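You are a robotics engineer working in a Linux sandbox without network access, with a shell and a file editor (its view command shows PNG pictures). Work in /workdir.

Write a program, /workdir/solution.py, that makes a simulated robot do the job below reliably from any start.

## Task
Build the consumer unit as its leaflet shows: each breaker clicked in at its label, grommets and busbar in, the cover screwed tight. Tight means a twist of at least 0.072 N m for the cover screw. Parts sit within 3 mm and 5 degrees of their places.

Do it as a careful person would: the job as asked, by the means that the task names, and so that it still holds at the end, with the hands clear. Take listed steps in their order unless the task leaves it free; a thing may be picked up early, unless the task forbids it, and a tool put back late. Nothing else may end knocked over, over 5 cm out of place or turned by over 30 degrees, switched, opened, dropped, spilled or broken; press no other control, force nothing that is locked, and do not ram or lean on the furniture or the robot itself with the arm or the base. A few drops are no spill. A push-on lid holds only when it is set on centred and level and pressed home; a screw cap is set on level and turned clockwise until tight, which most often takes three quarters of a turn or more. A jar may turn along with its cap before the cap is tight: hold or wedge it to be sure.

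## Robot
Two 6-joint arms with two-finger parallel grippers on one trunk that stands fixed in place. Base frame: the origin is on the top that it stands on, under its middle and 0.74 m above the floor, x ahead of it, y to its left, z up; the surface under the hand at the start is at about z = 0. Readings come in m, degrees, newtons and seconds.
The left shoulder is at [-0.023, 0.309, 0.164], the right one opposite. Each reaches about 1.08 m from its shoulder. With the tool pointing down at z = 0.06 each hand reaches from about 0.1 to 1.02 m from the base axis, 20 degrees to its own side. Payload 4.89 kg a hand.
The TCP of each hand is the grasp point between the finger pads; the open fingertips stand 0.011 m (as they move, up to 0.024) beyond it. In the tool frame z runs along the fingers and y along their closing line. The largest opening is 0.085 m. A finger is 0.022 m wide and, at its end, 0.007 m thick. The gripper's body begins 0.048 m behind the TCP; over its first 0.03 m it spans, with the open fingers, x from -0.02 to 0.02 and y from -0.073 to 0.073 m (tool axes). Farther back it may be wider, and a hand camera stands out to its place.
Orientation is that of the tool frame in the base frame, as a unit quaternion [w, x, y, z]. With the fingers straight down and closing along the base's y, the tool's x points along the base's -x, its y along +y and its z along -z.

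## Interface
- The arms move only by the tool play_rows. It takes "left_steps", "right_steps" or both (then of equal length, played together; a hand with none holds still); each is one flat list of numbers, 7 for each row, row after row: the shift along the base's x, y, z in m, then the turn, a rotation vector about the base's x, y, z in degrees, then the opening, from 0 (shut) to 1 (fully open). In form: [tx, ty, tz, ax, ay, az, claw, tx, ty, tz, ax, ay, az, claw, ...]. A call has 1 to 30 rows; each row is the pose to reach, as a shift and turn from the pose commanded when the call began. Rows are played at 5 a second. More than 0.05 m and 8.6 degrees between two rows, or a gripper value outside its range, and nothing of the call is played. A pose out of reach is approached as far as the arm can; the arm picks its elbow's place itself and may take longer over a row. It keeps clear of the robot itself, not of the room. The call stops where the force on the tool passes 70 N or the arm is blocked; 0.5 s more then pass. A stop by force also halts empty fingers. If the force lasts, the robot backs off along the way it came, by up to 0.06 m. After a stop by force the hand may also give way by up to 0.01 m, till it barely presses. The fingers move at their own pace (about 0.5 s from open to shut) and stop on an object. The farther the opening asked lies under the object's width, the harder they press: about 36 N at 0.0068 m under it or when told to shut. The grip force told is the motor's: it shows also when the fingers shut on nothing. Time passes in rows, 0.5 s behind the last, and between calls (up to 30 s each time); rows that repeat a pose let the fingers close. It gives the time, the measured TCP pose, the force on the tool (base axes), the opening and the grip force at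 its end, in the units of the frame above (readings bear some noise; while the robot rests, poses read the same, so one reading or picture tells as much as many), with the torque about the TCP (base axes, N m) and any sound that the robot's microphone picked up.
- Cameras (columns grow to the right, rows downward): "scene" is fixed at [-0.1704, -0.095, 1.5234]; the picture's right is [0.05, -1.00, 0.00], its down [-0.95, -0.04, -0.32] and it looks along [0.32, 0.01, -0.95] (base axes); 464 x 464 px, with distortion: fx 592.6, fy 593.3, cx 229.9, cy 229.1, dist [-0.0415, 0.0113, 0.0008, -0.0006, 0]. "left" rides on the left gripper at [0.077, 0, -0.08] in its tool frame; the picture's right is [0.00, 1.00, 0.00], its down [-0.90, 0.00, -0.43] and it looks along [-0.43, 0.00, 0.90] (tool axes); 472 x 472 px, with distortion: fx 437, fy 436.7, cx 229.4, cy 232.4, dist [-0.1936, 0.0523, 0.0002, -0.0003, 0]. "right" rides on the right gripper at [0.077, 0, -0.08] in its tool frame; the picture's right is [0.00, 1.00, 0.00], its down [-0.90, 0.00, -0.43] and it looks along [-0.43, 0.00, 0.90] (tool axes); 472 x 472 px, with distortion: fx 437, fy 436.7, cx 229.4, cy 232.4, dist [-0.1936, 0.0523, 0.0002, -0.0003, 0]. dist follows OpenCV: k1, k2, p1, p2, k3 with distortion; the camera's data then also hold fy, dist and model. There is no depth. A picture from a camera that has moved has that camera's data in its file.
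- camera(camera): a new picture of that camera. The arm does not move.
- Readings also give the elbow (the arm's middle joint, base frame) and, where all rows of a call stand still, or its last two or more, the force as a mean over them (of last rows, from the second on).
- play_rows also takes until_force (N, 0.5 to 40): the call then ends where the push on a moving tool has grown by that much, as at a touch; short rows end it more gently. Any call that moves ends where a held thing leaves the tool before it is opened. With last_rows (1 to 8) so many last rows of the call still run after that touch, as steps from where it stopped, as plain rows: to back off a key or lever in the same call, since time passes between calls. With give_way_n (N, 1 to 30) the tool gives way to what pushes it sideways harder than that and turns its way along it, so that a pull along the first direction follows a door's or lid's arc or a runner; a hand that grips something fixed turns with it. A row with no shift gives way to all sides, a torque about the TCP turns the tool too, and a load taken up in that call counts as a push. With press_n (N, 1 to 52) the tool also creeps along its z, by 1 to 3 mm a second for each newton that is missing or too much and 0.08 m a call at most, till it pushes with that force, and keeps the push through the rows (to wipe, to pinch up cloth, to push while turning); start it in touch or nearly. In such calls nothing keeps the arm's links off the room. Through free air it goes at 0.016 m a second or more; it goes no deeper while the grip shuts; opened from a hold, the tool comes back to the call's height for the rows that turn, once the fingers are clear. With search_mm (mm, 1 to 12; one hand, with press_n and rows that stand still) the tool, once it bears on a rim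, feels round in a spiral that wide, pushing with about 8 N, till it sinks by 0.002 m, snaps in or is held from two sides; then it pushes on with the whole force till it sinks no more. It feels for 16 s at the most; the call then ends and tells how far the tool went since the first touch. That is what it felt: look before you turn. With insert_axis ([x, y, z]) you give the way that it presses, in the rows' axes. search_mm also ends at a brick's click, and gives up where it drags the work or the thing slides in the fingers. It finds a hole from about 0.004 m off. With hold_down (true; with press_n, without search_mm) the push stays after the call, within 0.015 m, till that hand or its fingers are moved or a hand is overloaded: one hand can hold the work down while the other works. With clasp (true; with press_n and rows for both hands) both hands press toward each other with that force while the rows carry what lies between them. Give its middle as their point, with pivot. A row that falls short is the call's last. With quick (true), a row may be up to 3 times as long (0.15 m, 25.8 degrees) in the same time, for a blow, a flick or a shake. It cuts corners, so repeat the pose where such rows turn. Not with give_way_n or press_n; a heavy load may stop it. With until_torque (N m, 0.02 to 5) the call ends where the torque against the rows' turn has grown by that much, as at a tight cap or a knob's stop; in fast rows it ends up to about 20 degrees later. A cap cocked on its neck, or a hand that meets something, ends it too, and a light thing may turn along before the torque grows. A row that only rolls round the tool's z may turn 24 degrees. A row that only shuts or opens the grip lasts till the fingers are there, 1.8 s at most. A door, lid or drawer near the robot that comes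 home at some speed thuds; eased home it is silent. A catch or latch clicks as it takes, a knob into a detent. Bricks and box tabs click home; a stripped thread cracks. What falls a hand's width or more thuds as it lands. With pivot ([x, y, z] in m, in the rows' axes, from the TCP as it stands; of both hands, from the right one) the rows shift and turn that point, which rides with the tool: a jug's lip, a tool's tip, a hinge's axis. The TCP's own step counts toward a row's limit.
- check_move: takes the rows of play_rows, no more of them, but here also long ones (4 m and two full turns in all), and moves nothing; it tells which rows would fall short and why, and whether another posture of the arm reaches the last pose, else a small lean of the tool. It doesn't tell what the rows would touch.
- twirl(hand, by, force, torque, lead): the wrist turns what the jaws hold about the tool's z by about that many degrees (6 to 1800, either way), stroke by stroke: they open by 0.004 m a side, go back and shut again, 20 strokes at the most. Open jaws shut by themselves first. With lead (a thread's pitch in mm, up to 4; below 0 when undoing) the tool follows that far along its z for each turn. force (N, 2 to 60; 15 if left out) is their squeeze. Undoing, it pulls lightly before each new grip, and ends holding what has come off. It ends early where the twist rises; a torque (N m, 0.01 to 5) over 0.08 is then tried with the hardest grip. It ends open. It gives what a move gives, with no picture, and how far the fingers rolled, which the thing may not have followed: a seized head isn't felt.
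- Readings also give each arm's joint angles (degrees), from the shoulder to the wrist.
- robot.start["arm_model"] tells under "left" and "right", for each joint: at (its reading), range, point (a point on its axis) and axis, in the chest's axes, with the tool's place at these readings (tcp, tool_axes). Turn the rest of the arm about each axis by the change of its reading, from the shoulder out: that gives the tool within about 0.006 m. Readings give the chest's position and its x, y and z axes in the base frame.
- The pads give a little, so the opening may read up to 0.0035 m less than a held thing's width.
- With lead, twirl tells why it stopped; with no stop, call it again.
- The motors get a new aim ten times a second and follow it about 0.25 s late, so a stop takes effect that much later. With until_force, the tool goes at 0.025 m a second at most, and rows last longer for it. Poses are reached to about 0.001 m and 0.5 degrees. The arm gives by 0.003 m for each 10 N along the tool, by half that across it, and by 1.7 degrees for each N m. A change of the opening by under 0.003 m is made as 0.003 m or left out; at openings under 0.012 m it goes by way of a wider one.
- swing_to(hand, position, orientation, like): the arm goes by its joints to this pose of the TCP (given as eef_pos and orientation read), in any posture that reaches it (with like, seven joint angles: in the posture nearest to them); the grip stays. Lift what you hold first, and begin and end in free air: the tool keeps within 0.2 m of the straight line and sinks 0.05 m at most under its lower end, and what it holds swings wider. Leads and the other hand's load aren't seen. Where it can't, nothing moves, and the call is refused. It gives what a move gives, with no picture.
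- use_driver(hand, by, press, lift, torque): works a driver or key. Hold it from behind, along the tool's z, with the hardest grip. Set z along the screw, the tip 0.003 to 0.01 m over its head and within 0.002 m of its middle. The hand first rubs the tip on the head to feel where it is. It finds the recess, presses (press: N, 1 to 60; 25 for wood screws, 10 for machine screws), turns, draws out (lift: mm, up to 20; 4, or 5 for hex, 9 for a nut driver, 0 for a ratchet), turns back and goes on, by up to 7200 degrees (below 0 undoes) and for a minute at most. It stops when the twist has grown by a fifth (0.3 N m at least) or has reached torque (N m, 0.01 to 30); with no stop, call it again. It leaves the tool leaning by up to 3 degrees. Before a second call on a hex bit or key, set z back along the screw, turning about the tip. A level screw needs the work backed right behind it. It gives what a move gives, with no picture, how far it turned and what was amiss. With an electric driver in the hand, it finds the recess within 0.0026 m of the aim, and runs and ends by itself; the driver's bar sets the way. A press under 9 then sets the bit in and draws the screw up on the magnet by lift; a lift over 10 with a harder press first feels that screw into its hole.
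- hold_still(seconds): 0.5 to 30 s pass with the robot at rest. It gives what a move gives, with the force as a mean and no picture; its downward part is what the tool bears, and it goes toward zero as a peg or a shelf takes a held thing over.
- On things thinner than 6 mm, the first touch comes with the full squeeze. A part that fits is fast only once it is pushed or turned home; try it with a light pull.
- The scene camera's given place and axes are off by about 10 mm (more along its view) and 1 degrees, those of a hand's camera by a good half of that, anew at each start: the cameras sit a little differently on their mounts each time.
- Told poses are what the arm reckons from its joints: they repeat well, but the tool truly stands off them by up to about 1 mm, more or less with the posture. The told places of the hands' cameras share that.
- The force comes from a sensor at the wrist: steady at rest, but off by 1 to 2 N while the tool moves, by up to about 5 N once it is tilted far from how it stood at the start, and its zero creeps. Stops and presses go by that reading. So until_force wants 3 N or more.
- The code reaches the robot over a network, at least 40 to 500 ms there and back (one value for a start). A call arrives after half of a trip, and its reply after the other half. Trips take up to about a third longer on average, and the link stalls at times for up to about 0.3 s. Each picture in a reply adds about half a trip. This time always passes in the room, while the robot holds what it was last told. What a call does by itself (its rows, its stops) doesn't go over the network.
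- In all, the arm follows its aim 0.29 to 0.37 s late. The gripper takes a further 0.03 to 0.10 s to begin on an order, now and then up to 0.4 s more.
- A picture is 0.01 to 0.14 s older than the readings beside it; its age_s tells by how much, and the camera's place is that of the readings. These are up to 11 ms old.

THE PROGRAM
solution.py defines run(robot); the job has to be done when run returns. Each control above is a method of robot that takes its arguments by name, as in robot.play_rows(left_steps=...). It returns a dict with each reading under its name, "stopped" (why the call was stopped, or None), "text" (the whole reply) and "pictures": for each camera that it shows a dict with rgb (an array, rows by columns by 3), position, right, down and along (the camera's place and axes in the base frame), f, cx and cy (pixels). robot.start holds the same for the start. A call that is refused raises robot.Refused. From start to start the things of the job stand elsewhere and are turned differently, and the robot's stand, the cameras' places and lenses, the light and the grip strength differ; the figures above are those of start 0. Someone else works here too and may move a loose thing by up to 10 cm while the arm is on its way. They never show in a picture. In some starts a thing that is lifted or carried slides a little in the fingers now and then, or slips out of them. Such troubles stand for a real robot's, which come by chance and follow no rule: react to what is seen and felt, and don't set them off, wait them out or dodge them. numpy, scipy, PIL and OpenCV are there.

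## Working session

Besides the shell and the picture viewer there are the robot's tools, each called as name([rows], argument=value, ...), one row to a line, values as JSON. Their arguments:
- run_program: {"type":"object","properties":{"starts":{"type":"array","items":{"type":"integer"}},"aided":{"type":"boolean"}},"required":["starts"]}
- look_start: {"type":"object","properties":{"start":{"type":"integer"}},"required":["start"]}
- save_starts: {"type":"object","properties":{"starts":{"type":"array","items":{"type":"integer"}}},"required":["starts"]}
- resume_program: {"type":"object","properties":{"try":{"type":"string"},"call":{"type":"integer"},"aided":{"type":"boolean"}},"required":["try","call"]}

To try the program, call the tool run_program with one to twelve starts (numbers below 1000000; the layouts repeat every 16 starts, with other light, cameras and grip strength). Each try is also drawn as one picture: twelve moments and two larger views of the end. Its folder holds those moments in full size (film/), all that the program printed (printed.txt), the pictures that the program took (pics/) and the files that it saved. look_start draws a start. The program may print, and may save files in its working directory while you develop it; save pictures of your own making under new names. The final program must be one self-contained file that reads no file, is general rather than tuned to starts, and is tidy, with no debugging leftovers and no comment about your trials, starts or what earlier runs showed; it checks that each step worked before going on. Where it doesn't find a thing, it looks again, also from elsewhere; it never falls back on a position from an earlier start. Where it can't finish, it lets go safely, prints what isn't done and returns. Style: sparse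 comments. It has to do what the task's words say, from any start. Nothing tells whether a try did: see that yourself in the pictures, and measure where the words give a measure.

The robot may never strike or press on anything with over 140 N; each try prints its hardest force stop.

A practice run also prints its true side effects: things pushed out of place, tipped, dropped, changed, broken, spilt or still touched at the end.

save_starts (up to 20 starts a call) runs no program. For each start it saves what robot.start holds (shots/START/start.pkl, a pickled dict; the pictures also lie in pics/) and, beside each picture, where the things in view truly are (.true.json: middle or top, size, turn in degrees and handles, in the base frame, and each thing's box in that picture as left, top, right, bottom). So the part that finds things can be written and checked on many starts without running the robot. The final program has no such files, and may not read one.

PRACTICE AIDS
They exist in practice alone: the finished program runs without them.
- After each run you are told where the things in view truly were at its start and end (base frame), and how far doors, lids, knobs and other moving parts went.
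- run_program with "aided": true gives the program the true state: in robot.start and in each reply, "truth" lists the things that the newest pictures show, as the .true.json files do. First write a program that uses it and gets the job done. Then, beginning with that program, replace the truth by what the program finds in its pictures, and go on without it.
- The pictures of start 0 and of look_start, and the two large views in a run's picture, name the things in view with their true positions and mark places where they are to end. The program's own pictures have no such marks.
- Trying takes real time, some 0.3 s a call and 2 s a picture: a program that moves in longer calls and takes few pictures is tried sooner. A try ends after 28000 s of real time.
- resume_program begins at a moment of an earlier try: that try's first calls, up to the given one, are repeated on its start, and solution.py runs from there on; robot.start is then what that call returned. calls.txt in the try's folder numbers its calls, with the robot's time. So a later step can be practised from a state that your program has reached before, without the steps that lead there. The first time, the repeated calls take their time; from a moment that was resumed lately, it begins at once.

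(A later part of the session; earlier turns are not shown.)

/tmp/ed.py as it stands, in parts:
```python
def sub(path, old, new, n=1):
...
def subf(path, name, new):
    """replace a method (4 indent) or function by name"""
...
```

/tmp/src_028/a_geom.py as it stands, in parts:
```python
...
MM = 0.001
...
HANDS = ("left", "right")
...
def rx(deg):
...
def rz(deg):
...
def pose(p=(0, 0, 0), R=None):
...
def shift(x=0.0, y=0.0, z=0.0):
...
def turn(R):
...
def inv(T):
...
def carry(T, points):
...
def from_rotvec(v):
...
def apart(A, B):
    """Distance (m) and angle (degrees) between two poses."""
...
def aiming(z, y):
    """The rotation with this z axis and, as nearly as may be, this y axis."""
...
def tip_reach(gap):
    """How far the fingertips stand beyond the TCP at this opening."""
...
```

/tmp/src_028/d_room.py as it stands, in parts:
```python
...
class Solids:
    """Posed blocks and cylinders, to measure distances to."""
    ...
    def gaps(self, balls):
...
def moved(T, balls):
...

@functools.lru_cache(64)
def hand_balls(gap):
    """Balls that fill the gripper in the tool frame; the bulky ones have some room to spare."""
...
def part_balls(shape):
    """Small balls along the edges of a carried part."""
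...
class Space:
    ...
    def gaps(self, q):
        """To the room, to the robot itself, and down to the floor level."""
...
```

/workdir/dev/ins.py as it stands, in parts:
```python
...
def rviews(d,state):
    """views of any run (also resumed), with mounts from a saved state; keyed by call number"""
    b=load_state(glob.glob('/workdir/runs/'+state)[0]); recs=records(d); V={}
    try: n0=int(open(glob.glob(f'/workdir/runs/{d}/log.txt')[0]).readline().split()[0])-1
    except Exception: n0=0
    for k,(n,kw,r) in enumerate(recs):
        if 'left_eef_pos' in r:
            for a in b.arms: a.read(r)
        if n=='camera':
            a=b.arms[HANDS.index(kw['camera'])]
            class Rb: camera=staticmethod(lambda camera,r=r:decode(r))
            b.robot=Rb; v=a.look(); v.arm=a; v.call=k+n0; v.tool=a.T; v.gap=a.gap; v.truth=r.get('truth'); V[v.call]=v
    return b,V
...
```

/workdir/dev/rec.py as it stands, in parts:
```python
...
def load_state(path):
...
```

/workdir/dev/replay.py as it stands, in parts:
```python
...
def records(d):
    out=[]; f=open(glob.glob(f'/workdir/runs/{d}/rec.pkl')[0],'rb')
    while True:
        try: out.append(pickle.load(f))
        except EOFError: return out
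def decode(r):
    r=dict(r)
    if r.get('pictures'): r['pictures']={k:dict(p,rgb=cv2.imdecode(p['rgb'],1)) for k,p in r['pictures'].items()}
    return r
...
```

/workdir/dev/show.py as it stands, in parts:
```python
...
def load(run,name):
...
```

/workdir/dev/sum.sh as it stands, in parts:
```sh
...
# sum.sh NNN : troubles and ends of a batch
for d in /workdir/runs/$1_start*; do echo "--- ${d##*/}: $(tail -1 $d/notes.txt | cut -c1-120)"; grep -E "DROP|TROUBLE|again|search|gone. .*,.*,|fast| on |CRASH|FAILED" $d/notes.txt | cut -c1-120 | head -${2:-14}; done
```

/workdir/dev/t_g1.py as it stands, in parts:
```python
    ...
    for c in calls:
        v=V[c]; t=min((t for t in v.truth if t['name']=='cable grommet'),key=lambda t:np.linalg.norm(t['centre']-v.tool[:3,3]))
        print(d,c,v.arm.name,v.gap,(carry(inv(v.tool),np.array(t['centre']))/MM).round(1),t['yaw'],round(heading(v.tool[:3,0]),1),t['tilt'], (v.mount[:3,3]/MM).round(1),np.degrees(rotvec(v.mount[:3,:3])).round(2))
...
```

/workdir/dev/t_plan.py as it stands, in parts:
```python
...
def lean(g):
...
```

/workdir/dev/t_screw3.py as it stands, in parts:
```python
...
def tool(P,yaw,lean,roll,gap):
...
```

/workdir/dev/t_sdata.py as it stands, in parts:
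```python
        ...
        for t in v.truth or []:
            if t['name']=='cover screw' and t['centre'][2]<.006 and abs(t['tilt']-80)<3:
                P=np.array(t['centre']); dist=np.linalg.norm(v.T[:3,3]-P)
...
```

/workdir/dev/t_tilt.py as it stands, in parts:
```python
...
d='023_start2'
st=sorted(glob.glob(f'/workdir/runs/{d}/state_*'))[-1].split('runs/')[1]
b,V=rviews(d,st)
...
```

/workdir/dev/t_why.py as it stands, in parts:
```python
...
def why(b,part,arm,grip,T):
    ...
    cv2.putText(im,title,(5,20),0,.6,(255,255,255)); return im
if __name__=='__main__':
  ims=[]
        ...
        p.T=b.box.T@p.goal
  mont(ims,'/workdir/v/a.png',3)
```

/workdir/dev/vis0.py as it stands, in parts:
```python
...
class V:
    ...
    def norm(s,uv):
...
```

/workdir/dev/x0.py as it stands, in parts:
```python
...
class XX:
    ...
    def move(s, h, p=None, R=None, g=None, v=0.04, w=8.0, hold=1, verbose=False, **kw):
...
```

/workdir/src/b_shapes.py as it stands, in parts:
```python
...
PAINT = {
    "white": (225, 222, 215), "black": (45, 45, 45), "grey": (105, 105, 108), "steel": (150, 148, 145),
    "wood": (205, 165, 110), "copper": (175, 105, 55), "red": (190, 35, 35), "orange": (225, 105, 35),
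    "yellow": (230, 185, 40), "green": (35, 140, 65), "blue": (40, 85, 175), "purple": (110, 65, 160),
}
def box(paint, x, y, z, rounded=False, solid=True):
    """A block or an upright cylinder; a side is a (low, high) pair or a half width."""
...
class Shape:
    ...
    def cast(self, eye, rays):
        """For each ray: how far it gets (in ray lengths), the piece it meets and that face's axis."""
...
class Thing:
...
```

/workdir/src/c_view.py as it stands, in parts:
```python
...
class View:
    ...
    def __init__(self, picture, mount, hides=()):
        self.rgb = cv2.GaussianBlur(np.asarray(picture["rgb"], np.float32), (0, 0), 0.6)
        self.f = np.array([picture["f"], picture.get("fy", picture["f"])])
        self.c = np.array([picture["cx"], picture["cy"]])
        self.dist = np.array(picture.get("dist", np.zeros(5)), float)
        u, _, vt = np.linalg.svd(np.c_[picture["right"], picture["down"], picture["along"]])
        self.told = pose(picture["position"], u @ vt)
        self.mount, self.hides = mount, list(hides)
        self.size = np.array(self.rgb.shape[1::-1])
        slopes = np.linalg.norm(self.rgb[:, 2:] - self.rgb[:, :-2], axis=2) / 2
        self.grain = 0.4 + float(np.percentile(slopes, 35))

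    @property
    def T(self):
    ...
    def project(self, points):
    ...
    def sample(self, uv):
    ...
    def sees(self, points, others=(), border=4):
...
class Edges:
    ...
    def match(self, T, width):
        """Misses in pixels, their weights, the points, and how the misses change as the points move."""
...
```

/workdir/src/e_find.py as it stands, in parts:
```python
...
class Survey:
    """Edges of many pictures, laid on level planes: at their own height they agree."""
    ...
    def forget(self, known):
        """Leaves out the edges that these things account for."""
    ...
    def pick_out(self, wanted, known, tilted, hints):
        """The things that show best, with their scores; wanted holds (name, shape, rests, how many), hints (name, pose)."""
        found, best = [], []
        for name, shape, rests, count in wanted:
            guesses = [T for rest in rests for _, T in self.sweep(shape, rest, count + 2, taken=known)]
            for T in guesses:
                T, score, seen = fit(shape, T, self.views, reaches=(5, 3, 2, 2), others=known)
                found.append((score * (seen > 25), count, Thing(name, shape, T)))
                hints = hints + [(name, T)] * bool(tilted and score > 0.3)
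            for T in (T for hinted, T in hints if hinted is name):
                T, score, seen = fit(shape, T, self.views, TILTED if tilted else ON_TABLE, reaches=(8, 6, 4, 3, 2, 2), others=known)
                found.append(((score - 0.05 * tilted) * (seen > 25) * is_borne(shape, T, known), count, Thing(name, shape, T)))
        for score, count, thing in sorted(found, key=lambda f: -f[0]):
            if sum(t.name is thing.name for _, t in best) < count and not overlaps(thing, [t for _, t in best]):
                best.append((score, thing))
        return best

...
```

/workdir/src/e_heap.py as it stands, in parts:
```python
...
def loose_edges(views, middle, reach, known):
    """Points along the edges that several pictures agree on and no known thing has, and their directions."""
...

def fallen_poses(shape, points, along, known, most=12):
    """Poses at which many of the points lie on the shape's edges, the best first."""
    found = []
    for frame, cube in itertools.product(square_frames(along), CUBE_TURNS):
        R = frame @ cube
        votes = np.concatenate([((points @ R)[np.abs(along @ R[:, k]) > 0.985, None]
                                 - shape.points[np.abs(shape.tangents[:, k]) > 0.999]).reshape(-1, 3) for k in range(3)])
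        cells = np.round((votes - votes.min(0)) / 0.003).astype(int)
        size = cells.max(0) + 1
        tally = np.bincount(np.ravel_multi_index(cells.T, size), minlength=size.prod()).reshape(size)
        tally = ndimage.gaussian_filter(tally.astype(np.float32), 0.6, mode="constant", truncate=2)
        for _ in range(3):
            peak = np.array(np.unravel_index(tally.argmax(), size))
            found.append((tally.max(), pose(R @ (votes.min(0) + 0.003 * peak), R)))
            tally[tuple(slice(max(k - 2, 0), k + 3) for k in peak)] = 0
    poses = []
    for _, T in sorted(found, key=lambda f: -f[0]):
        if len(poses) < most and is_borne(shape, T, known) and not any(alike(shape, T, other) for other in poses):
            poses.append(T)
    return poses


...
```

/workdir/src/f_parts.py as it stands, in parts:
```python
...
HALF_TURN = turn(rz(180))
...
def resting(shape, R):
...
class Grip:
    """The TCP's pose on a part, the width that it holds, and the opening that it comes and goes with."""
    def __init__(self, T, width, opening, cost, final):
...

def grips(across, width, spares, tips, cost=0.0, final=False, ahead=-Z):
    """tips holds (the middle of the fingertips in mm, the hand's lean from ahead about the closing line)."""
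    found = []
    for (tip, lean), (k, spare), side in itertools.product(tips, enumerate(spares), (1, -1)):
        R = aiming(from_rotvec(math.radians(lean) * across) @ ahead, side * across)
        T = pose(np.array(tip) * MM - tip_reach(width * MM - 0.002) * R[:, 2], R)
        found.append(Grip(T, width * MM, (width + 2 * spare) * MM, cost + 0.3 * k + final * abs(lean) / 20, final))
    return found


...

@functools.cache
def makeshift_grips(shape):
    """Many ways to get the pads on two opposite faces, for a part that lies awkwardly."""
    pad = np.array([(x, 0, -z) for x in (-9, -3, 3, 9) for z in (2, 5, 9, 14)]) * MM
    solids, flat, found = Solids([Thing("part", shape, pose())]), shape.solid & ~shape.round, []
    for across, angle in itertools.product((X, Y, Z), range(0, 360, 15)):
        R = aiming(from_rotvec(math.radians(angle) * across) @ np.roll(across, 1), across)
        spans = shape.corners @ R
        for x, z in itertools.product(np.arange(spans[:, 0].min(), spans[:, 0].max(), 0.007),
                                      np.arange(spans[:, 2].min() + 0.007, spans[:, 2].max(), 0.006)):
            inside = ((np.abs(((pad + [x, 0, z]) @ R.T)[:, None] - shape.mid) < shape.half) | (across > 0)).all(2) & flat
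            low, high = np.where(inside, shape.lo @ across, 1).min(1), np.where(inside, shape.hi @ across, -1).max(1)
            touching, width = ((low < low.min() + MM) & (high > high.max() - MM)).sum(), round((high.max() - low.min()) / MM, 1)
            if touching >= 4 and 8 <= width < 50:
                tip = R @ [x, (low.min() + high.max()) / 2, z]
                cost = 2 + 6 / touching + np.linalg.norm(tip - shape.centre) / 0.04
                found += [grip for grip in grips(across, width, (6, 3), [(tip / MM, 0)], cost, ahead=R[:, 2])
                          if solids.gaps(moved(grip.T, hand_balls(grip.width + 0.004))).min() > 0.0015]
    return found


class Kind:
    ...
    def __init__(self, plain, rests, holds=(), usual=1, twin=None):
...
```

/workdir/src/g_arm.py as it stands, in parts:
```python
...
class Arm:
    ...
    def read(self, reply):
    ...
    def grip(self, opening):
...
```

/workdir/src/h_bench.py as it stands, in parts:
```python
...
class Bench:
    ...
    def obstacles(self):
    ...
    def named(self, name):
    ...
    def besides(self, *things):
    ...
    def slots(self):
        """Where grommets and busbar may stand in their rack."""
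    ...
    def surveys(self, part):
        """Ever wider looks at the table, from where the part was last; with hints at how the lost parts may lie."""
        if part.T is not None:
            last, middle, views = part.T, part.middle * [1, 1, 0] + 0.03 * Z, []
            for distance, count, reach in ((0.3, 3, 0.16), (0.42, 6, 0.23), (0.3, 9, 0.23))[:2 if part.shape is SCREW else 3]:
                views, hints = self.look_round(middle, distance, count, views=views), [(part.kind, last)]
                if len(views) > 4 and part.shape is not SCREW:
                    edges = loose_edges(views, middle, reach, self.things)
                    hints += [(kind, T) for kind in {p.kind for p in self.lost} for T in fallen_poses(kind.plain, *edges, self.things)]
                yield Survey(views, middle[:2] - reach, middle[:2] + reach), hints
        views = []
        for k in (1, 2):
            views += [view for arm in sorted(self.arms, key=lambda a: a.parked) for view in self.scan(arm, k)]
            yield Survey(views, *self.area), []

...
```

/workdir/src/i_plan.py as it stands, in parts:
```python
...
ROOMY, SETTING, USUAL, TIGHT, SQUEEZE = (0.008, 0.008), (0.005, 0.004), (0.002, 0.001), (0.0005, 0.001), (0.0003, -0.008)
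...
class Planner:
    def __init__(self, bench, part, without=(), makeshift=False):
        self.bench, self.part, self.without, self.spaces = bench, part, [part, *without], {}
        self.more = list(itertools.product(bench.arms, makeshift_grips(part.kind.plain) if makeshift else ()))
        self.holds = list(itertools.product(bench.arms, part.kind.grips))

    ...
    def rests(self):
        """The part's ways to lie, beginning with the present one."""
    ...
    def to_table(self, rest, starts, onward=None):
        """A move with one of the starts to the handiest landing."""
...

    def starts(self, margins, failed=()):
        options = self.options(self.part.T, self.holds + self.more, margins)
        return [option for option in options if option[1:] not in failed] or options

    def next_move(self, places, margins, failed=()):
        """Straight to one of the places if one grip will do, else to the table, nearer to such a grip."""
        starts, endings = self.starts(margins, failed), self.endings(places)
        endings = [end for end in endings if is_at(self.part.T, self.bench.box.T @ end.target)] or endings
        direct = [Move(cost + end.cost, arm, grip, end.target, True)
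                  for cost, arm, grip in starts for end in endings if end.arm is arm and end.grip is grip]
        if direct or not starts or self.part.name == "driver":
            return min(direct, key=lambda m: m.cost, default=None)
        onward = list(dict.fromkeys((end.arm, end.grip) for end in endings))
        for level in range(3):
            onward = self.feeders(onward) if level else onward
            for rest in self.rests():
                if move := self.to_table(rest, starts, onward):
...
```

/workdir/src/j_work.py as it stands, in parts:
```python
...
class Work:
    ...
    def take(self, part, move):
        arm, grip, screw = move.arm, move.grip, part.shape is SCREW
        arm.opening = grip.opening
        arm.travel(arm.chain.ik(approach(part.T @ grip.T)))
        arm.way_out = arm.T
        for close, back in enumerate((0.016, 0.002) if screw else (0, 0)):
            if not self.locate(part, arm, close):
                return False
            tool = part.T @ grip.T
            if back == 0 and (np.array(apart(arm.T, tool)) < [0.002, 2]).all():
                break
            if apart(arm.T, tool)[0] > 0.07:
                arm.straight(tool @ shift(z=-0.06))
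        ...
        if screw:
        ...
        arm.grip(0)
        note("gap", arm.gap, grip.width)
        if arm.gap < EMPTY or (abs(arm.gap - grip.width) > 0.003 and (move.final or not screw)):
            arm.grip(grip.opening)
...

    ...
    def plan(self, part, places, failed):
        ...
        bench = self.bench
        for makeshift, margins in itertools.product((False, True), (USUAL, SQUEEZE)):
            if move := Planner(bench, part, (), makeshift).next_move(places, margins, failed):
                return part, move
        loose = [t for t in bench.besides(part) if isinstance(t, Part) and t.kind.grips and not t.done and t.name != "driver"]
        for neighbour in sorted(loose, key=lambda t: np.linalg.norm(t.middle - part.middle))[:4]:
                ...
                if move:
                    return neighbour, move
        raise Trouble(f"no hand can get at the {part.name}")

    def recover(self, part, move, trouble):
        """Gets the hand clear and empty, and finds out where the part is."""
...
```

```bash
cd /workdir/dev; export OMP_NUM_THREADS=1 OPENBLAS_NUM_THREADS=1; python3 - <<'E'
from ins import *
ims=[]
for d in sorted(glob.glob('/workdir/runs/03[03]_start*')+glob.glob('/workdir/runs/029_start*')):
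    f=open(d+'/rec.pkl','rb')
    while True:
        n,kw,r=pickle.load(f)
        if n=='camera': break
    p=list(decode(r)['pictures'].values())[0]; im=cv2.resize(np.asarray(p['rgb'])[...,::-1].astype(np.uint8),(160,160),interpolation=cv2.INTER_AREA)
    cv2.putText(im,d[-2:],(5,20),0,.6,(0,255,255),2); ims.append(im)
cv2.imwrite('/workdir/v/a.png',np.vstack([np.hstack(ims[i:i+8]) for i in range(0,24,8)]))
E
cat t_r2.py; sed -n 1,200p replay.py | head -40
```

```text
from ins import *
np.set_printoptions(suppress=True,precision=3,linewidth=170)
d=sys.argv[1]; recs=records(d); b=Bench(type('R',(),{'start':decode(recs[0][2])}))
for c in map(int,sys.argv[2:]):
    n,kw,r=recs[c]; h=next((k[:-6] for k in kw if k.endswith('_steps')),None)
    if h:
        a=b.arms[HANDS.index(h)]; a.read(recs[max(k for k in range(c) if 'left_eef_pos' in recs[k][2])][2]); T0=a.T
        rows=np.array(kw[h+'_steps']).reshape(-1,7); print(c,h,'from',a.q)
        for row in rows[::max(1,len(rows)//8)]:
            T=pose(T0[:3,3]+row[:3],from_rotvec(np.radians(row[3:6]))@T0[:3,:3]); print('    ',T[:3,3],a.chain.ik(T,margin=-20))
        a.read(r); print('   to',a.q,a.T[:3,3],'other',a.other.q, r['text'].split('chest axes')[1].split('\n')[1:])
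print(a.chain.limits.T)
from lib import *
import time
exec(open('/workdir/dev/rec.py').read())
def records(d):
    out=[]; f=open(glob.glob(f'/workdir/runs/{d}/rec.pkl')[0],'rb')
    while True:
        try: out.append(pickle.load(f))
        except EOFError: return out
def decode(r):
    r=dict(r)
    if r.get('pictures'): r['pictures']={k:dict(p,rgb=cv2.imdecode(p['rgb'],1)) for k,p in r['pictures'].items()}
    return r
class End(BaseException): pass
class Replay:
    class Refused(Exception): pass
    def __init__(s,d,n0=0): s.rec=records(d); s.start=decode(s.rec[0][2]); s.n=s.n0=n0; s.clock=0; s.truth=None
    def __getattr__(s,name):
        if name.startswith('__'): raise AttributeError(name)
        def call(**kw):
            s.n+=1
            if s.n-s.n0>=len(s.rec): raise End('record ended')
            n,k,r=s.rec[s.n-s.n0]
            if n!=name: raise End(f'call {s.n}: {name} but recorded {n}')
            if 'refused' in r: raise s.Refused(r['refused'])
            s.truth=r.get('truth') or s.truth
            return decode(r)
        return call
def views_of(d,mounts=None):
    """all hand pictures of a run, with hides"""
    R=Replay(d); b=Bench(R); out=[]
    for k,(n,kw,r) in enumerate(R.rec):
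        if n=='camera':
            a=b.arms[HANDS.index(kw['camera'])]; R.n=k-1; v=a.look(); v.arm=a; v.call=k; v.tool=a.T; v.gap=a.gap; out.append(v)
        elif 'left_eef_pos' in r:
            for a in b.arms: a.read(r)
    return b,out
```

View /workdir/v/a.png

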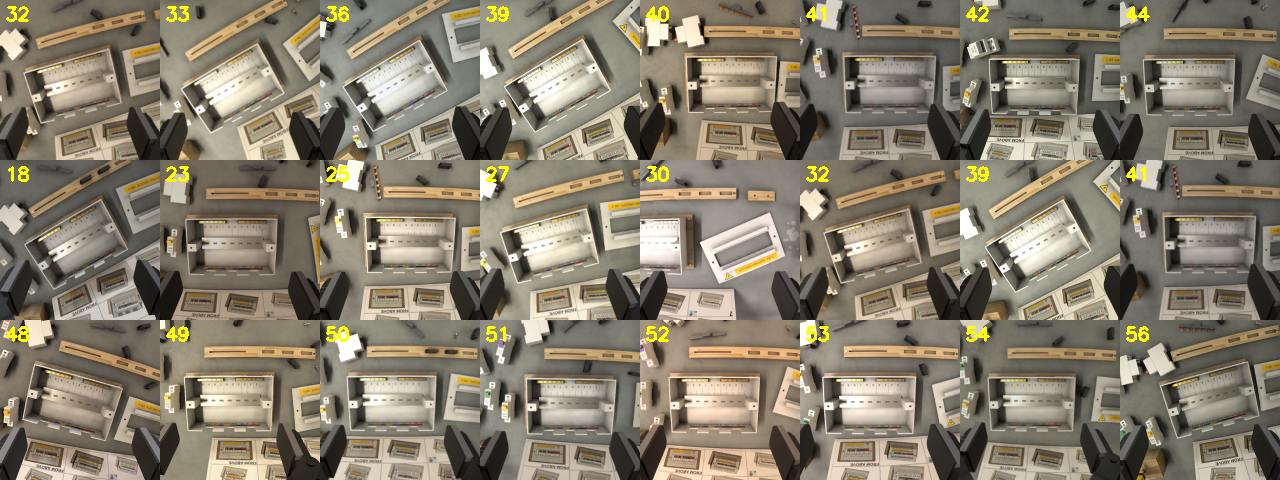

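```bash
cd /workdir/dev; export OMP_NUM_THREADS=1 OPENBLAS_NUM_THREADS=1; cat > drops.py <<'E'
from ins import *
import re
np.set_printoptions(suppress=True,precision=3,linewidth=170)
TN={'grommet':'cable grommet','busbar':'comb busbar','cover':'consumer unit cover','screw':'cover screw'}
def events(pattern):
    """(run, call, part name, state path, calls of the search's first views)"""
    for d in sorted(glob.glob('/workdir/runs/'+pattern)):
        if not os.path.exists(d+'/notes.txt'): continue
        L=open(d+'/notes.txt').read().split('\n')
        for i,l in enumerate(L):
            m=re.match(r'(\d+) TROUBLE the (.*) slipped',l)
            if m and m[2]!='screw':
                c=int(m[1]); end=next((int(x.split()[0]) for x in L[i+1:] if re.match(r'\d+ (plan|==)',x)),10**6)
                st=max((s for s in glob.glob(d+'/state_*') if int(s.split('_')[-1][:-4])<c),key=lambda s:int(s.split('_')[-1][:-4]),default=None)
                if st: yield d.split('/')[-1],c,m[2],st[len('/workdir/runs/'):],end
def scene(ev):
    d,c,name,st,end=ev
    b,V=rviews(d,st); views=[v for k,v in V.items() if c<k<=end][:9]
    recs=records(d); n0=int(open(f'/workdir/runs/{d}/log.txt').readline().split()[0])-1
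    arm=b.arms[HANDS.index(next(k[:-6] for k in recs[c-n0][1] if k.endswith('_steps')))]; arm.read(recs[c-n0][2])
    cands=[t for t in b.named(name) if not t.done]; tn=TN.get(name,name)
    seen={tuple(np.round(t['centre'],3)):t for v in views for t in v.truth or [] if t['name']==tn}
    last=max((v for k,v in V.items() if k<c),key=lambda v:v.call)
    part=min(cands,key=lambda t:np.linalg.norm(t.middle-(last.tool[:3,3] if np.linalg.norm(last.tool[:2,3]-b.box.T[:2,3])>.12 else t.middle)))
    rest=[t for t in b.named(name) if t is not part]
    true=[t for t in seen.values() if all(np.linalg.norm(t['centre']-o.middle)>.008 for o in rest)]
    true=min(true,key=lambda t:np.linalg.norm(np.array(t['centre'])[:2]-arm.T[:2,3]),default=None)
    return b,part,views,arm.T,true
if __name__=='__main__':
    out=[]
    for ev in events(sys.argv[1]):
        b,part,views,T,true=scene(ev)
        print(ev[0],ev[1],ev[2],len(views),true and ((carry(inv(b.box.T),true['centre'])/MM).round(),true['yaw'],true['tilt']),flush=True)
E
python3 drops.py '033*'
```

```text
033_start48 94 grommet 3 (array([-224., -107.,   15.]), -48.0, 0)
033_start48 125 grommet 3 (array([-120., -216.,    5.]), 125.0, 90)
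033_start48 258 grommet 3 (array([-176., -365.,   15.]), -180.0, 0)
033_start48 335 earth leakage breaker 3 (array([ 140., -168.,   18.]), 50.0, 90)
033_start48 416 hob breaker 6 (array([95., 38., 93.]), -90.0, 58)
033_start48 471 socket breaker 3 (array([174.,  38.,  41.]), -86.0, 0)
033_start48 506 fan breaker 6 (array([45.,  1., 59.]), -90.0, 0)
033_start48 563 blanking piece 6 (array([81.,  1., 54.]), 90.0, 0)
033_start48 600 busbar 6 (array([ 47., -81.,  93.]), 22.0, 136)
033_start49 332 busbar 3 (array([  67., -105.,    5.]), 88.0, 90)
033_start50 139 main switch 3 (array([   7., -219.,   18.]), -14.0, 90)
033_start50 260 socket breaker 3 (array([210.,  32.,   9.]), 177.0, 90)
033_start50 346 lighting breaker 9 (array([64.,  0., 59.]), -90.0, 0)
033_start50 392 blanking piece 9 (array([82.,  0., 54.]), 90.0, 0)
033_start51 80 grommet 6 (array([49., 25., 30.]), 92.0, 0)
033_start52 289 lighting breaker 6 (array([ 65., -37.,  75.]), -136.0, 80)
033_start52 377 busbar 6 (array([  14., -135.,   30.]), -85.0, 0)
033_start52 510 cover 3 (array([-266.,   14.,   12.]), -103.0, 0)
033_start53 256 hob breaker 9 (array([10., -1., 59.]), -90.0, 0)
033_start53 296 socket breaker 6 (array([131.,  25.,  53.]), -90.0, 0)
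033_start53 356 lighting breaker 6 (array([ 64., -19.,  60.]), -91.0, 7)
033_start53 423 busbar 6 (array([ 19., -36.,  68.]), -90.0, 0)
033_start54 82 grommet 3 (array([-68.,  24.,  24.]), -19.0, 95)
033_start54 229 grommet 6 (array([-68.,  24.,  24.]), -19.0, 95)
033_start56 163 earth leakage breaker 6 (array([-34.,   1.,  58.]), -90.0, 0)
033_start56 198 oven breaker 6 (array([ 59., -21.,  60.]), -90.0, 7)
033_start56 347 busbar 3 (array([ 48., -40.,  79.]), -172.0, 111)
```

```bash
cd /workdir/dev; export OMP_NUM_THREADS=1 OPENBLAS_NUM_THREADS=1; cat > t_b1.py <<'E'
from drops import *
def fall(shape,T,known):
    balls=moved(T,part_balls(shape)); S=Solids(known)
    for z in np.arange(0,balls[:,2].min(),.001):
        if S.gaps(balls-[0,0,z,0]).min()<-.0015: return shift(z=.002-z)@T
    return shift(z=-balls[:,2].min())@T
def feats(shape,T,views,others):
    L,C=[],[]
    for view in views:
        uv=view.project(carry(T,shape.corners)); low,high=np.maximum(uv.min(0),2),np.minimum(uv.max(0),view.size-3)
        if (high-low<6).any(): continue
        step=max(1,math.sqrt((high-low).prod()/1500))
        uv=np.stack(np.meshgrid(*(np.arange(a,b,step) for a,b in zip(low,high))),-1).reshape(-1,2)
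        eye,rays=view.T[:3,3],view.rays(uv); depth,piece,_=shape.cast(carry(inv(T),eye),rays@T[:3,:3])
        k=(piece>=0)&(shape.paint[piece]==shape.paint[0]); 
        if not k.any(): continue
        k[k]=view.sees(eye+rays[k]*depth[k,None],others)
        if not k.any(): continue
        c=np.log(view.sample(uv[k])[:,0]+8)-np.median(np.log(view.rgb[::6,::6].reshape(-1,3)+8),0)
        L.append(c.mean(1)); C.append(np.linalg.norm(c[:,[0,2]]-c[:,[1]],axis=1))
    if not L: return 'none'
    L,C=np.concatenate(L),np.concatenate(C)
    return 'lum %s chroma>.2 %.2f'%(np.percentile(L,[15,50,85]).round(2),(C>.2).mean())
evs=list(events(sys.argv[1]))[int(sys.argv[2])::2]
for ev in evs:
    b,part,views,tool,true=scene(ev)
    if not true or part.name=='cover': continue
    known=b.besides(part)+b.stands; kind=part.kind; g=[g for g in kind.grips if g.final][0]
    middle=tool[:3,3]*[1,1,0]+.03*Z; n=min(len(views),6); vs=views[:n]; reach=.16 if n==3 else .23
    hints=b.slots()
    if n>4: hints+=[(kind,T) for T in fallen_poses(kind.plain,*loose_edges(vs,middle,reach,known),known)]
    S=Survey(vs,middle[:2]-reach,middle[:2]+reach); S.forget(known)
    best=S.pick_out([(kind,kind.plain,kind.rests,3)],known,True,hints)
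    print(ev[0][4:],ev[1],ev[2],n)
    for s,t in best:
        ok=np.linalg.norm(t.middle-true['centre'])<.008
        if s>.42 or ok: print('   ','TRUE ' if ok else 'false','%.2f'%s,t.middle.round(2),feats(t.shape,t.T,vs,known),flush=True)
E
python3 t_b1.py '033*' 0 > o1 & python3 t_b1.py '033*' 1 > o2; wait; cat o1 o2
```

```text
start48 94 grommet 3
    TRUE  0.81 [0.25 0.21 0.01] lum [-1.1  -0.59 -0.49] chroma>.2 0.00
    TRUE  0.74 [0.25 0.21 0.02] lum [-1.1  -0.59 -0.49] chroma>.2 0.00
    TRUE  0.74 [0.25 0.21 0.02] lum [-1.1  -0.59 -0.49] chroma>.2 0.00
start48 258 grommet 3
    TRUE  0.73 [-0.01  0.16  0.01] lum [-1.08 -0.69 -0.62] chroma>.2 0.00
    TRUE  0.68 [-0.01  0.16  0.01] lum [-1.08 -0.69 -0.62] chroma>.2 0.00
    TRUE  0.68 [-0.01  0.16  0.01] lum [-1.08 -0.69 -0.62] chroma>.2 0.00
start48 416 hob breaker 6
    TRUE  0.74 [ 0.39 -0.11  0.09] lum [0.15 0.33 0.54] chroma>.2 0.04
start48 506 fan breaker 6
    TRUE  0.63 [ 0.35 -0.06  0.05] lum [-0.02  0.26  0.51] chroma>.2 0.14
start48 600 busbar 6
    false 0.51 [ 0.21 -0.02  0.02] lum [-0.63  0.18  0.3 ] chroma>.2 0.85
    false 0.50 [0.21 0.19 0.02] lum [-0.51 -0.28  0.25] chroma>.2 0.97
start50 139 main switch 3
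    TRUE  0.75 [ 0.13 -0.02  0.02] lum [0.35 0.62 0.66] chroma>.2 0.02
start50 346 lighting breaker 6
    TRUE  0.63 [ 0.35 -0.08  0.05] lum [-0.17  0.18  0.48] chroma>.2 0.13
start51 80 grommet 6
    false 0.57 [0.53 0.22 0.04] lum [-0.1   0.08  0.22] chroma>.2 0.11
    false 0.52 [0.53 0.22 0.05] lum [-0.1   0.09  0.23] chroma>.2 0.10
    false 0.51 [0.53 0.22 0.05] lum [-0.11  0.07  0.21] chroma>.2 0.11
start52 377 busbar 6
    false 0.50 [0.21 0.19 0.02] lum [-0.41 -0.09  0.24] chroma>.2 0.99
    false 0.50 [ 0.21 -0.02  0.02] lum [-0.71 -0.32 -0.05] chroma>.2 0.60
start53 256 hob breaker 6
    false 0.42 [ 0.51 -0.05  0.07] lum [-0.25  0.14  0.42] chroma>.2 0.14
start53 356 lighting breaker 6
    TRUE  0.70 [ 0.34 -0.08  0.05] lum [-0.23  0.13  0.4 ] chroma>.2 0.14
    false 0.44 [ 0.51 -0.08  0.07] lum [-0.28  0.14  0.48] chroma>.2 0.13
start54 82 grommet 3
    false 0.61 [0.21 0.16 0.02] lum [-0.56 -0.12  0.09] chroma>.2 1.00
    false 0.45 [0.36 0.16 0.  ] lum [-0.11 -0.02  0.04] chroma>.2 0.00
start56 163 earth leakage breaker 6
    TRUE  0.71 [0.35 0.07 0.05] lum [-0.45  0.37  0.56] chroma>.2 0.00
start56 347 busbar 3
    false 0.59 [0.21 0.03 0.02] lum [-0.78  0.06  0.21] chroma>.2 0.97
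    false 0.46 [0.23 0.03 0.01] lum [-0.71 -0.46 -0.22] chroma>.2 0.20
start48 125 grommet 3
    TRUE  0.84 [0.14 0.11 0.01] lum [-0.75 -0.58 -0.54] chroma>.2 0.00
    TRUE  0.79 [0.14 0.11 0.01] lum [-0.74 -0.58 -0.54] chroma>.2 0.00
    false 0.56 [0.21 0.22 0.01] lum [-0.43 -0.15  0.24] chroma>.2 0.94
start48 335 earth leakage breaker 3
    TRUE  0.75 [ 0.19 -0.16  0.02] lum [0.55 0.59 0.63] chroma>.2 0.00
start48 471 socket breaker 3
    TRUE  0.82 [ 0.39 -0.19  0.04] lum [-0.11  0.28  0.49] chroma>.2 0.15
start48 563 blanking piece 6
    TRUE  0.74 [ 0.35 -0.1   0.05] lum [0.19 0.55 0.65] chroma>.2 0.00
    false 0.48 [ 0.54 -0.08  0.05] lum [-0.45  0.02  0.47] chroma>.2 0.21
start49 332 busbar 3
    TRUE  0.78 [ 0.25 -0.08  0.  ] lum [-0.65 -0.44 -0.24] chroma>.2 0.01
    TRUE  0.73 [ 0.25 -0.08  0.  ] lum [-0.65 -0.44 -0.25] chroma>.2 0.01
    false 0.62 [ 0.25 -0.07  0.  ] lum [-0.7  -0.47 -0.27] chroma>.2 0.01
start50 260 socket breaker 3
    TRUE  0.73 [ 0.39 -0.22  0.01] lum [0.62 0.7  0.75] chroma>.2 0.00
start50 392 blanking piece 6
start52 289 lighting breaker 6
    TRUE  0.69 [ 0.32 -0.08  0.07] lum [0.13 0.33 0.46] chroma>.2 0.01
start53 296 socket breaker 6
    TRUE  0.75 [ 0.38 -0.14  0.05] lum [-0.15  0.19  0.47] chroma>.2 0.14
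    false 0.42 [ 0.49 -0.06  0.05] lum [-0.42 -0.1   0.18] chroma>.2 0.19
start53 423 busbar 6
    false 0.51 [0.21 0.19 0.02] lum [-0.46 -0.19  0.22] chroma>.2 0.94
    false 0.46 [ 0.21 -0.02  0.01] lum [-0.63  0.07  0.24] chroma>.2 0.83
start54 229 grommet 6
    TRUE  0.69 [0.38 0.05 0.02] lum [-0.82 -0.68 -0.43] chroma>.2 0.00
    TRUE  0.68 [0.38 0.05 0.02] lum [-0.84 -0.68 -0.47] chroma>.2 0.01
    TRUE  0.67 [0.38 0.06 0.02] lum [-0.88 -0.69 -0.47] chroma>.2 0.01
start56 198 oven breaker 6
    TRUE  0.76 [ 0.33 -0.02  0.06] lum [0.01 0.31 0.65] chroma>.2 0.12
    false 0.45 [ 0.51 -0.01  0.06] lum [-0.35  0.09  0.47] chroma>.2 0.19
```

```bash
cd /workdir/dev; export OMP_NUM_THREADS=1 OPENBLAS_NUM_THREADS=1; python3 - <<'E'
exec(open('/tmp/ed.py').read())
subf('src/c_view.py','tones','''
def pixels(shape, T, view, others):
    """Colours on and around the shape; the paint (-1 around it) and the face's axis at each, and their area."""
    uv = view.project(carry(T, shape.corners))
    low, high = np.maximum(uv.min(0) - 8, 2), np.minimum(uv.max(0) + 8, view.size - 3)
    if (high - low < 10).any():
        return np.zeros((0, 3)), np.zeros(0), np.zeros(0), 0
    step = max(1, math.sqrt((high - low).prod() / 3000))
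    uv = np.stack(np.meshgrid(*(np.arange(a, b, step) for a, b in zip(low, high))), -1).reshape(-1, 2)
    eye, rays = view.T[:3, 3], view.rays(uv)
    depth, piece, axis = shape.cast(carry(inv(T), eye), rays @ T[:3, :3])
    depth = np.where(piece < 0, np.linalg.norm(carry(T, shape.centre) - eye), depth)
    clear = view.sees(eye + rays * depth[:, None], others)
    return view.sample(uv)[clear, 0], np.where(piece < 0, -1, shape.paint[piece])[clear], axis[clear], step ** 2


def tones(shape, T, views, others):
    """The colour that each paint shows on the shape's upper faces, per picture."""
    found = []
    for view in views:
        colours, paint, axis, area = pixels(shape, T, view, others)
        upper = {name: colours[(paint == k) & (axis == np.abs(T[2, :3]).argmax())] for k, name in enumerate(PAINT)}
        found.append({name: np.median(seen, 0) + 1 for name, seen in upper.items() if len(seen) * area >= 20})
    return found


def off_colour(shape, T, views, others):
    """For a white, grey or black shape, the share of it that shows otherwise."""
    name, wrong = list(PAINT)[shape.paint[0]], [np.zeros(1)]
    for view in views if name in ("white", "grey", "black") else ():
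        colours, paint, _, _ = pixels(shape, T, view, others)
        ratio = np.log((colours[paint == shape.paint[0]] + 8) / (view.usual + 8))
        tinted = np.linalg.norm(ratio[:, [0, 2]] - ratio[:, [1]], axis=1) > 0.2
        wrong.append(tinted | ((ratio.mean(1) > -0.1) & (name == "black")))
    return np.concatenate(wrong).mean()
''')
sub('src/c_view.py','''        self.grain = 0.4 + float(np.percentile(slopes, 35))
''','''        self.grain = 0.4 + float(np.percentile(slopes, 35))
        self.usual = np.median(self.rgb[::6, ::6], (0, 1))
''')
sub('src/e_find.py','''        for score, count, thing in sorted(found, key=lambda f: -f[0]):
''','''        found = [(score - 0.5 * max(0, off_colour(t.shape, t.T, self.views, known) - 0.3), count, t) for score, count, t in found if score > 0.3]
        for score, count, thing in sorted(found, key=lambda f: -f[0]):
''')
sub('src/e_heap.py','''def fallen_poses(''','''def dropped(shape, T, known):
    """Where a part at T comes to rest if it falls straight down."""
    balls, solids = moved(T, part_balls(shape)), Solids(known)
    falls = np.arange(0, balls[:, 2].min(), MM)
    caught = (fall - 0.003 for fall in falls if solids.gaps(balls - [0, 0, fall, 0]).min() < -0.0025)
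    return shift(z=-next(caught, balls[:, 2].min())) @ T


def fallen_poses(''')
sub('src/h_bench.py','''[(part.kind, last)]
''','''[(part.kind, T) for T in (last, dropped(part.shape, last, self.things))]
''')
E
grep -n '"around"' ../src/*.py; cat > t_g2.py <<'E'
from drops import *
from t_why import why,lean
import collections
for ev in events('033*'):
    if (ev[0][-2:],ev[1]) not in (('49',332),('54',229),('48',600)): continue
    b,part,views,tool,true=scene(ev)
    known=b.besides(part)+b.stands; kind=part.kind
    middle=tool[:3,3]*[1,1,0]+.03*Z; n=min(len(views),6); vs=views[:n]; reach=.16 if n==3 else .23
    hints=[(kind,T) for T in fallen_poses(kind.plain,*loose_edges(vs,middle,reach,known),known)] if n>4 else []
    S=Survey(vs,middle[:2]-reach,middle[:2]+reach); S.forget(known)
    best=S.pick_out([(kind,kind.plain,kind.rests,1)],known,True,hints)
    print(ev[:3],[(round(s,2),t.middle) for s,t in best],true['centre'])
    if not best: continue
    part.T=best[0][1].T; print((inv(b.box.T)@part.T).round(3)); pickle.dump(part.T,open(f'/tmp/T{ev[0][-2:]}.pkl','wb'))
    for a in b.arms:
        print(a.name,[(lean(g),w) for g in kind.grips if (w:=why(b,part,a,g,part.T))])
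        print('  makeshift',collections.Counter(why(b,part,a,g,part.T) for g in makeshift_grips(kind.plain)).most_common(40))
    P=Planner(b,part,(),True); print(len(P.starts(USUAL)),len(P.starts(SQUEEZE)))
E
python3 t_g2.py
```

```text
('033_start48', 600, 'busbar') [(np.float64(0.38), array([ 0.257, -0.068,  0.111]))] [0.273, -0.062, 0.093]
[[ 0.274  0.959  0.068  0.052]
 [-0.692  0.147  0.707 -0.106]
 [ 0.668 -0.241  0.704  0.101]
 [ 0.     0.     0.     1.   ]]
left [('x', 'box13'), ('x', 'box13'), ('x', 'box11'), ('x', 'box11'), ('x20', 'box17'), ('x20', 'box17'), ('x20', 'light7'), ('x20', 'light7'), ('x35', 'box16'), ('x35', 'box16'), ('x35', 'drive-29'), ('x35', 'drive-29'), ('x90', 'ik...x'), ('x90', 'ik...x'), ('x65', 'box14'), ('x65', 'box14')]
  makeshift [(None, 1216), ('ikxxx.', 62), ('box15', 30), ('box17', 24), ('box-2', 24), ('box26', 23), ('box21', 22), ('box33', 20), ('box32', 18), ('box-3', 17), ('box27', 16), ('box4', 16), ('box-5', 16), ('box9', 15), ('box38', 14), ('box31', 14), ('box12', 14), ('box-1', 14), ('box22', 14), ('box23', 13), ('box39', 13), ('box25', 13), ('box20', 12), ('box35', 12), ('box28', 12), ('box10', 11), ('box3', 11), ('box34', 10), ('box30', 10), ('box8', 10), ('box16', 8), ('box51', 8), ('box45', 8), ('box18', 8), ('box11', 8), ('box-4', 8), ('box43', 8), ('box29', 8), ('box2', 7), ('box44', 7)]
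right [('x', 'box13'), ('x', 'box13'), ('x', 'box11'), ('x', 'box11'), ('x20', 'box17'), ('x20', 'box17'), ('x20', 'light7'), ('x20', 'light7'), ('x35', 'box16'), ('x35', 'box16'), ('x35', 'drive-29'), ('x35', 'drive-29'), ('x90', 'box6'), ('x90', 'box6'), ('x65', 'box14'), ('x65', 'box14')]
  makeshift [(None, 1216), ('ikxxxx', 242), ('ik...x', 42), ('box15', 24), ('box21', 21), ('box17', 19), ('box-2', 19), ('box33', 19), ('box26', 19), ('box23', 15), ('box32', 15), ('box27', 15), ('box22', 15), ('box4', 14), ('box38', 13), ('box39', 13), ('box28', 13), ('box9', 12), ('box31', 12), ('box47', 12), ('box-3', 11), ('box52', 11), ('foot64', 10), ('box58', 10), ('box25', 10), ('box20', 10), ('box-5', 10), ('box51', 9), ('box44', 9), ('box46', 9), ('box12', 9), ('box35', 9), ('box34', 9), ('box16', 8), ('box10', 8), ('box45', 8), ('box30', 8), ('box40', 8), ('box3', 7), ('box-1', 7)]
1269 1331
('033_start49', 332, 'busbar') [(np.float64(0.78), array([ 0.248, -0.084,  0.004]))] [0.249, -0.083, 0.005]
[[-0.999  0.003  0.036  0.067]
 [ 0.036 -0.001  0.999 -0.12 ]
 [ 0.003  1.     0.001  0.003]
 [ 0.     0.     0.     1.   ]]
left [('x20', 'table'), ('x20', 'table'), ('x35', 'table'), ('x35', 'table'), ('x90', 'box-3'), ('x90', 'light-3'), ('x65', 'table'), ('x65', 'table')]
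  makeshift [(None, 2262), ('box-3', 4), ('table', 4)]
right [('x20', 'table'), ('x20', 'table'), ('x35', 'table'), ('x35', 'table'), ('x90', 'box-3'), ('x90', 'light-3'), ('x65', 'table'), ('x65', 'table')]
  makeshift [(None, 2262), ('box-3', 4), ('table', 4)]
0 0
('033_start54', 229, 'grommet') [(np.float64(0.69), array([0.383, 0.055, 0.02 ]))] [0.379, 0.054, 0.025]
[[ 0.941  0.06   0.333 -0.074]
 [-0.317 -0.187  0.93   0.014]
 [ 0.118 -0.981 -0.157  0.022]
 [ 0.     0.     0.     1.   ]]
left [('135', 'table'), ('135', 'table'), ('135', 'table'), ('135', 'table'), ('x45', 'ikxxxx'), ('x45', 'unsee-75'), ('x90', 'ikxxxx'), ('x90', 'box-13')]
  makeshift [(None, 1396), ('table', 424), ('ik...x', 30), ('ikxxxx', 26), ('box-14', 21), ('box-16', 21), ('box-13', 19), ('box-15', 19), ('box-11', 17), ('box-12', 16), ('box-18', 16), ('box-17', 15), ('box-10', 11), ('box-19', 10), ('box-20', 10), ('box-9', 7), ('unsee-84', 6), ('unsee-38', 4), ('unsee-39', 2), ('unsee-41 fl-1', 2), ('unsee-41 fl-4', 2), ('box-7', 2), ('box-19 fl-2', 2), ('box-8', 2), ('box-20 fl-6', 2), ('box-23 fl-4', 2), ('box-24 fl-7', 2), ('box-40 rob3 fl-2', 2), ('box-40 rob2 fl-4', 2), ('box-33 rob2', 2), ('box-36 rob1', 2), ('box-17 fl-2', 1), ('box-15 fl-2', 1)]
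right [('135', 'table'), ('135', 'table'), ('135', 'table'), ('135', 'table'), ('x45', 'unsee-75'), ('x45', 'unsee-75'), ('x90', 'box-13'), ('x90', 'box-13')]
  makeshift [(None, 1396), ('table', 424), ('ik...x', 30), ('box-16', 24), ('box-14', 23), ('box-13', 18), ('box-15', 18), ('box-18', 18), ('box-11', 17), ('box-17', 14), ('box-10', 14), ('box-12', 13), ('box-19', 10), ('box-20', 8), ('box-9', 7), ('unsee-84', 6), ('box-26', 4), ('box-27', 4), ('light-21', 4), ('box-29', 2), ('box-29 fl-0', 2), ('box-22', 2), ('box-21', 2), ('box-30 rob-22 fl-4', 2), ('box-33 rob-18', 2), ('box-38 rob-16 fl-0', 2), ('box-41 rob-13', 2), ('box-41 rob-10', 2), ('unsee-157 fl-3', 2), ('unsee-170 fl-10', 2), ('unsee-84 fl-2', 2), ('unsee-84 fl-5', 2), ('unsee-84 fl-9', 2), ('light-31', 2), ('light-31 fl-2', 2), ('light-33', 2), ('light-33 fl-6', 2), ('light-27', 2), ('light-27 fl-4', 2), ('light-26', 2)]
0 0
```

```bash
cd /workdir/dev; export OMP_NUM_THREADS=1 OPENBLAS_NUM_THREADS=1; python3 - <<'E'
exec(open('/tmp/ed.py').read())
sub('src/f_parts.py','@functools.cache\ndef makeshift_grips','def makeshift_grips')
subf('src/f_parts.py','makeshift_grips','''
def pinches(shape, R):
    """Where pads that close along R's y meet opposite faces, as (cost, width, the middle of the fingertips)."""
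    spans = shape.corners @ R
    xs, zs = (np.arange(spans[:, k].min() - lead, spans[:, k].max() + 0.012, 0.002) for k, lead in ((0, 0.012), (2, 0.0275)))
    plane = np.array([(x, 0, z) for x in xs for z in zs]) @ R.T
    low, high = (np.lib.stride_tricks.sliding_window_view(
        s * (50 - 50 * np.minimum(shape.cast(50 * s * R[:, 1], plane - 50 * s * R[:, 1])[0], 2)).reshape(len(xs), -1), (11, 16))
        for s in (-1, 1))
    for i, k in itertools.product(range(0, low.shape[0], 3), range(low.shape[1])):
        a, b = low[i, k].min(), high[i, k].max()
        area = 4 * ((low[i, k] < a + MM) & (high[i, k] > b - MM)).sum()
        if area >= 12 and 0.006 < b - a < 0.05 and (k < 5 or k % 3 == 0):
            tip = R @ [xs[i + 5], (a + b) / 2, zs[k + 15] + MM]
            yield 2 + 12 / math.sqrt(area) + np.linalg.norm(tip - shape.centre) / 0.04, round(b - a, 3), tip


def makeshift_grips(shape, T):
    """Many ways to pinch a part that lies awkwardly, the best first; it will turn to suit a hand that is askew."""
    twists = [(abs(a) / 20 + abs(b) / 8, turn(rz(a) @ rx(b))) for a in (0, -20, 20, -40, 40) for b in (0, -12, 12)]
    solids, found = Solids([Thing("part", shape, pose())]), []
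    for across, angle in itertools.product((X, Y, Z), range(0, 360, 15)):
        R = aiming(from_rotvec(math.radians(angle) * across) @ np.roll(across, 1), across)
        if T[2, :3] @ R[:, 2] < -0.45:
            found += [(cost + more, width, pose(tip, R) @ twist) for cost, width, tip in pinches(shape, R) for more, twist in twists]
    for cost, width, tip in sorted(found, key=lambda f: f[0]):
        for tool in (tip @ side @ shift(z=-tip_reach(width - 0.002)) for side in (pose(), HALF_TURN) if (T @ tip)[2, 3] > 0):
            for opening in width + np.array([0.007, 0.014, 0.022]):
                if solids.gaps(moved(tool, hand_balls(opening))).min() > 0.0025:
                    yield Grip(tool, width, opening, cost, False)
                    break
''')
sub('src/f_parts.py','''def grips(across, width, spares, tips, cost=0.0, final=False, ahead=-Z):''','''def grips(across, width, spares, tips, cost=0.0, final=False, ahead=-Z):''')
sub('src/d_room.py','@functools.lru_cache(64)\ndef hand_balls','@functools.lru_cache(256)\ndef hand_balls')
sub('src/i_plan.py','''    def __init__(self, bench, part, without=(), makeshift=False):
        self.bench, self.part, self.without, self.spaces = bench, part, [part, *without], {}
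        self.more = list(itertools.product(bench.arms, makeshift_grips(part.kind.plain) if makeshift else ()))
''','''    def __init__(self, bench, part, without=()):
        self.bench, self.part, self.without, self.spaces = bench, part, [part, *without], {}
''')
subf('src/i_plan.py','starts','''
    def starts(self, margins, failed=()):
        options = self.options(self.part.T, self.holds, margins)
        return [option for option in options if option[1:] not in failed] or options

    def rescue(self, failed):
        """A move to the table by a makeshift grip; the part lands on one of its faces, or else as it is."""
        part, room = self.part, Solids([t for t in self.bench.obstacles() if t is not self.part])
        fitting = (grip for grip in makeshift_grips(part.shape, part.T)
                   if room.gaps(moved(part.T @ grip.T, hand_balls(grip.opening))).min() > SQUEEZE[0]
                   and not any(apart(grip.T, tried.T)[0] < 0.008 and apart(grip.T, tried.T)[1] < 14 for _, tried in failed))
        starts = (start for grip in fitting for start in self.options(part.T, [(arm, grip) for arm in self.bench.arms], SQUEEZE))
        starts = sorted(itertools.islice(starts, 60), key=lambda start: start[0])
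        moves = (self.to_table(rest, starts) for rest in self.rests() + [resting(part.shape, part.T[:3, :3])])
        return next(filter(None, moves), None)
''')
sub('src/j_work.py','''        for makeshift, margins in itertools.product((False, True), (USUAL, SQUEEZE)):
            if move := Planner(bench, part, (), makeshift).next_move(places, margins, failed):
                return part, move
''','''        for margins in (USUAL, SQUEEZE):
            if move := Planner(bench, part).next_move(places, margins, failed):
                return part, move
''')
sub('src/j_work.py','''                    return neighbour, move
        raise''','''                    return neighbour, move
        if move := Planner(bench, part).rescue(failed):
            return part, move
        raise''')
sub('src/j_work.py','(abs(arm.gap - grip.width) > 0.003 and (move.final or not screw))','(move.final and abs(arm.gap - grip.width) > 0.003)')
E
cat > t_g3.py <<'E'
from drops import *
from t_why import why,lean
for run,st,name in (('49','11','busbar'),('54','01','grommet')):
    b=load_state(glob.glob(f'/workdir/runs/033_start{run}/state_{st}*')[0]); p=[t for t in b.named(name) if not t.done][0]
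    p.T=pickle.load(open(f'/tmp/T{run}.pkl','rb')); t=time.time()
    G=list(makeshift_grips(p.shape,p.T)); print(len(G),time.time()-t); t=time.time()
    m=Planner(b,p).rescue([]); print(time.time()-t)
    if m: print(m.arm.name,m.cost,m.grip.cost,m.grip.width,m.grip.opening,(inv(b.box.T)@p.T@m.grip.T).round(3),m.target.round(2))
E
python3 t_g3.py
```

```text
3166 1.068993330001831
3.186980962753296
right 19.639282827278286 9.917676046584798 0.014 0.036 [[-0.716  0.688 -0.121  0.108]
 [ 0.669  0.725  0.164 -0.118]
 [ 0.201  0.037 -0.979  0.028]
 [ 0.     0.     0.     1.   ]] [[ 0.87 -0.    0.5   0.13]
 [ 0.5   0.   -0.87 -0.15]
 [ 0.    1.    0.    0.  ]
 [ 0.    0.    0.    1.  ]]
16970 2.232339859008789
9.589846849441528
left 14.259137294682159 6.961385323346108 0.03 0.044 [[-0.551  0.672 -0.494 -0.053]
 [ 0.653  0.716  0.246  0.022]
 [ 0.52  -0.187 -0.834  0.046]
 [ 0.     0.     0.     1.   ]] [[ 0.5   0.   -0.87  0.13]
 [ 0.87  0.    0.5   0.03]
 [ 0.   -1.    0.    0.  ]
 [ 0.    0.    0.    1.  ]]
```

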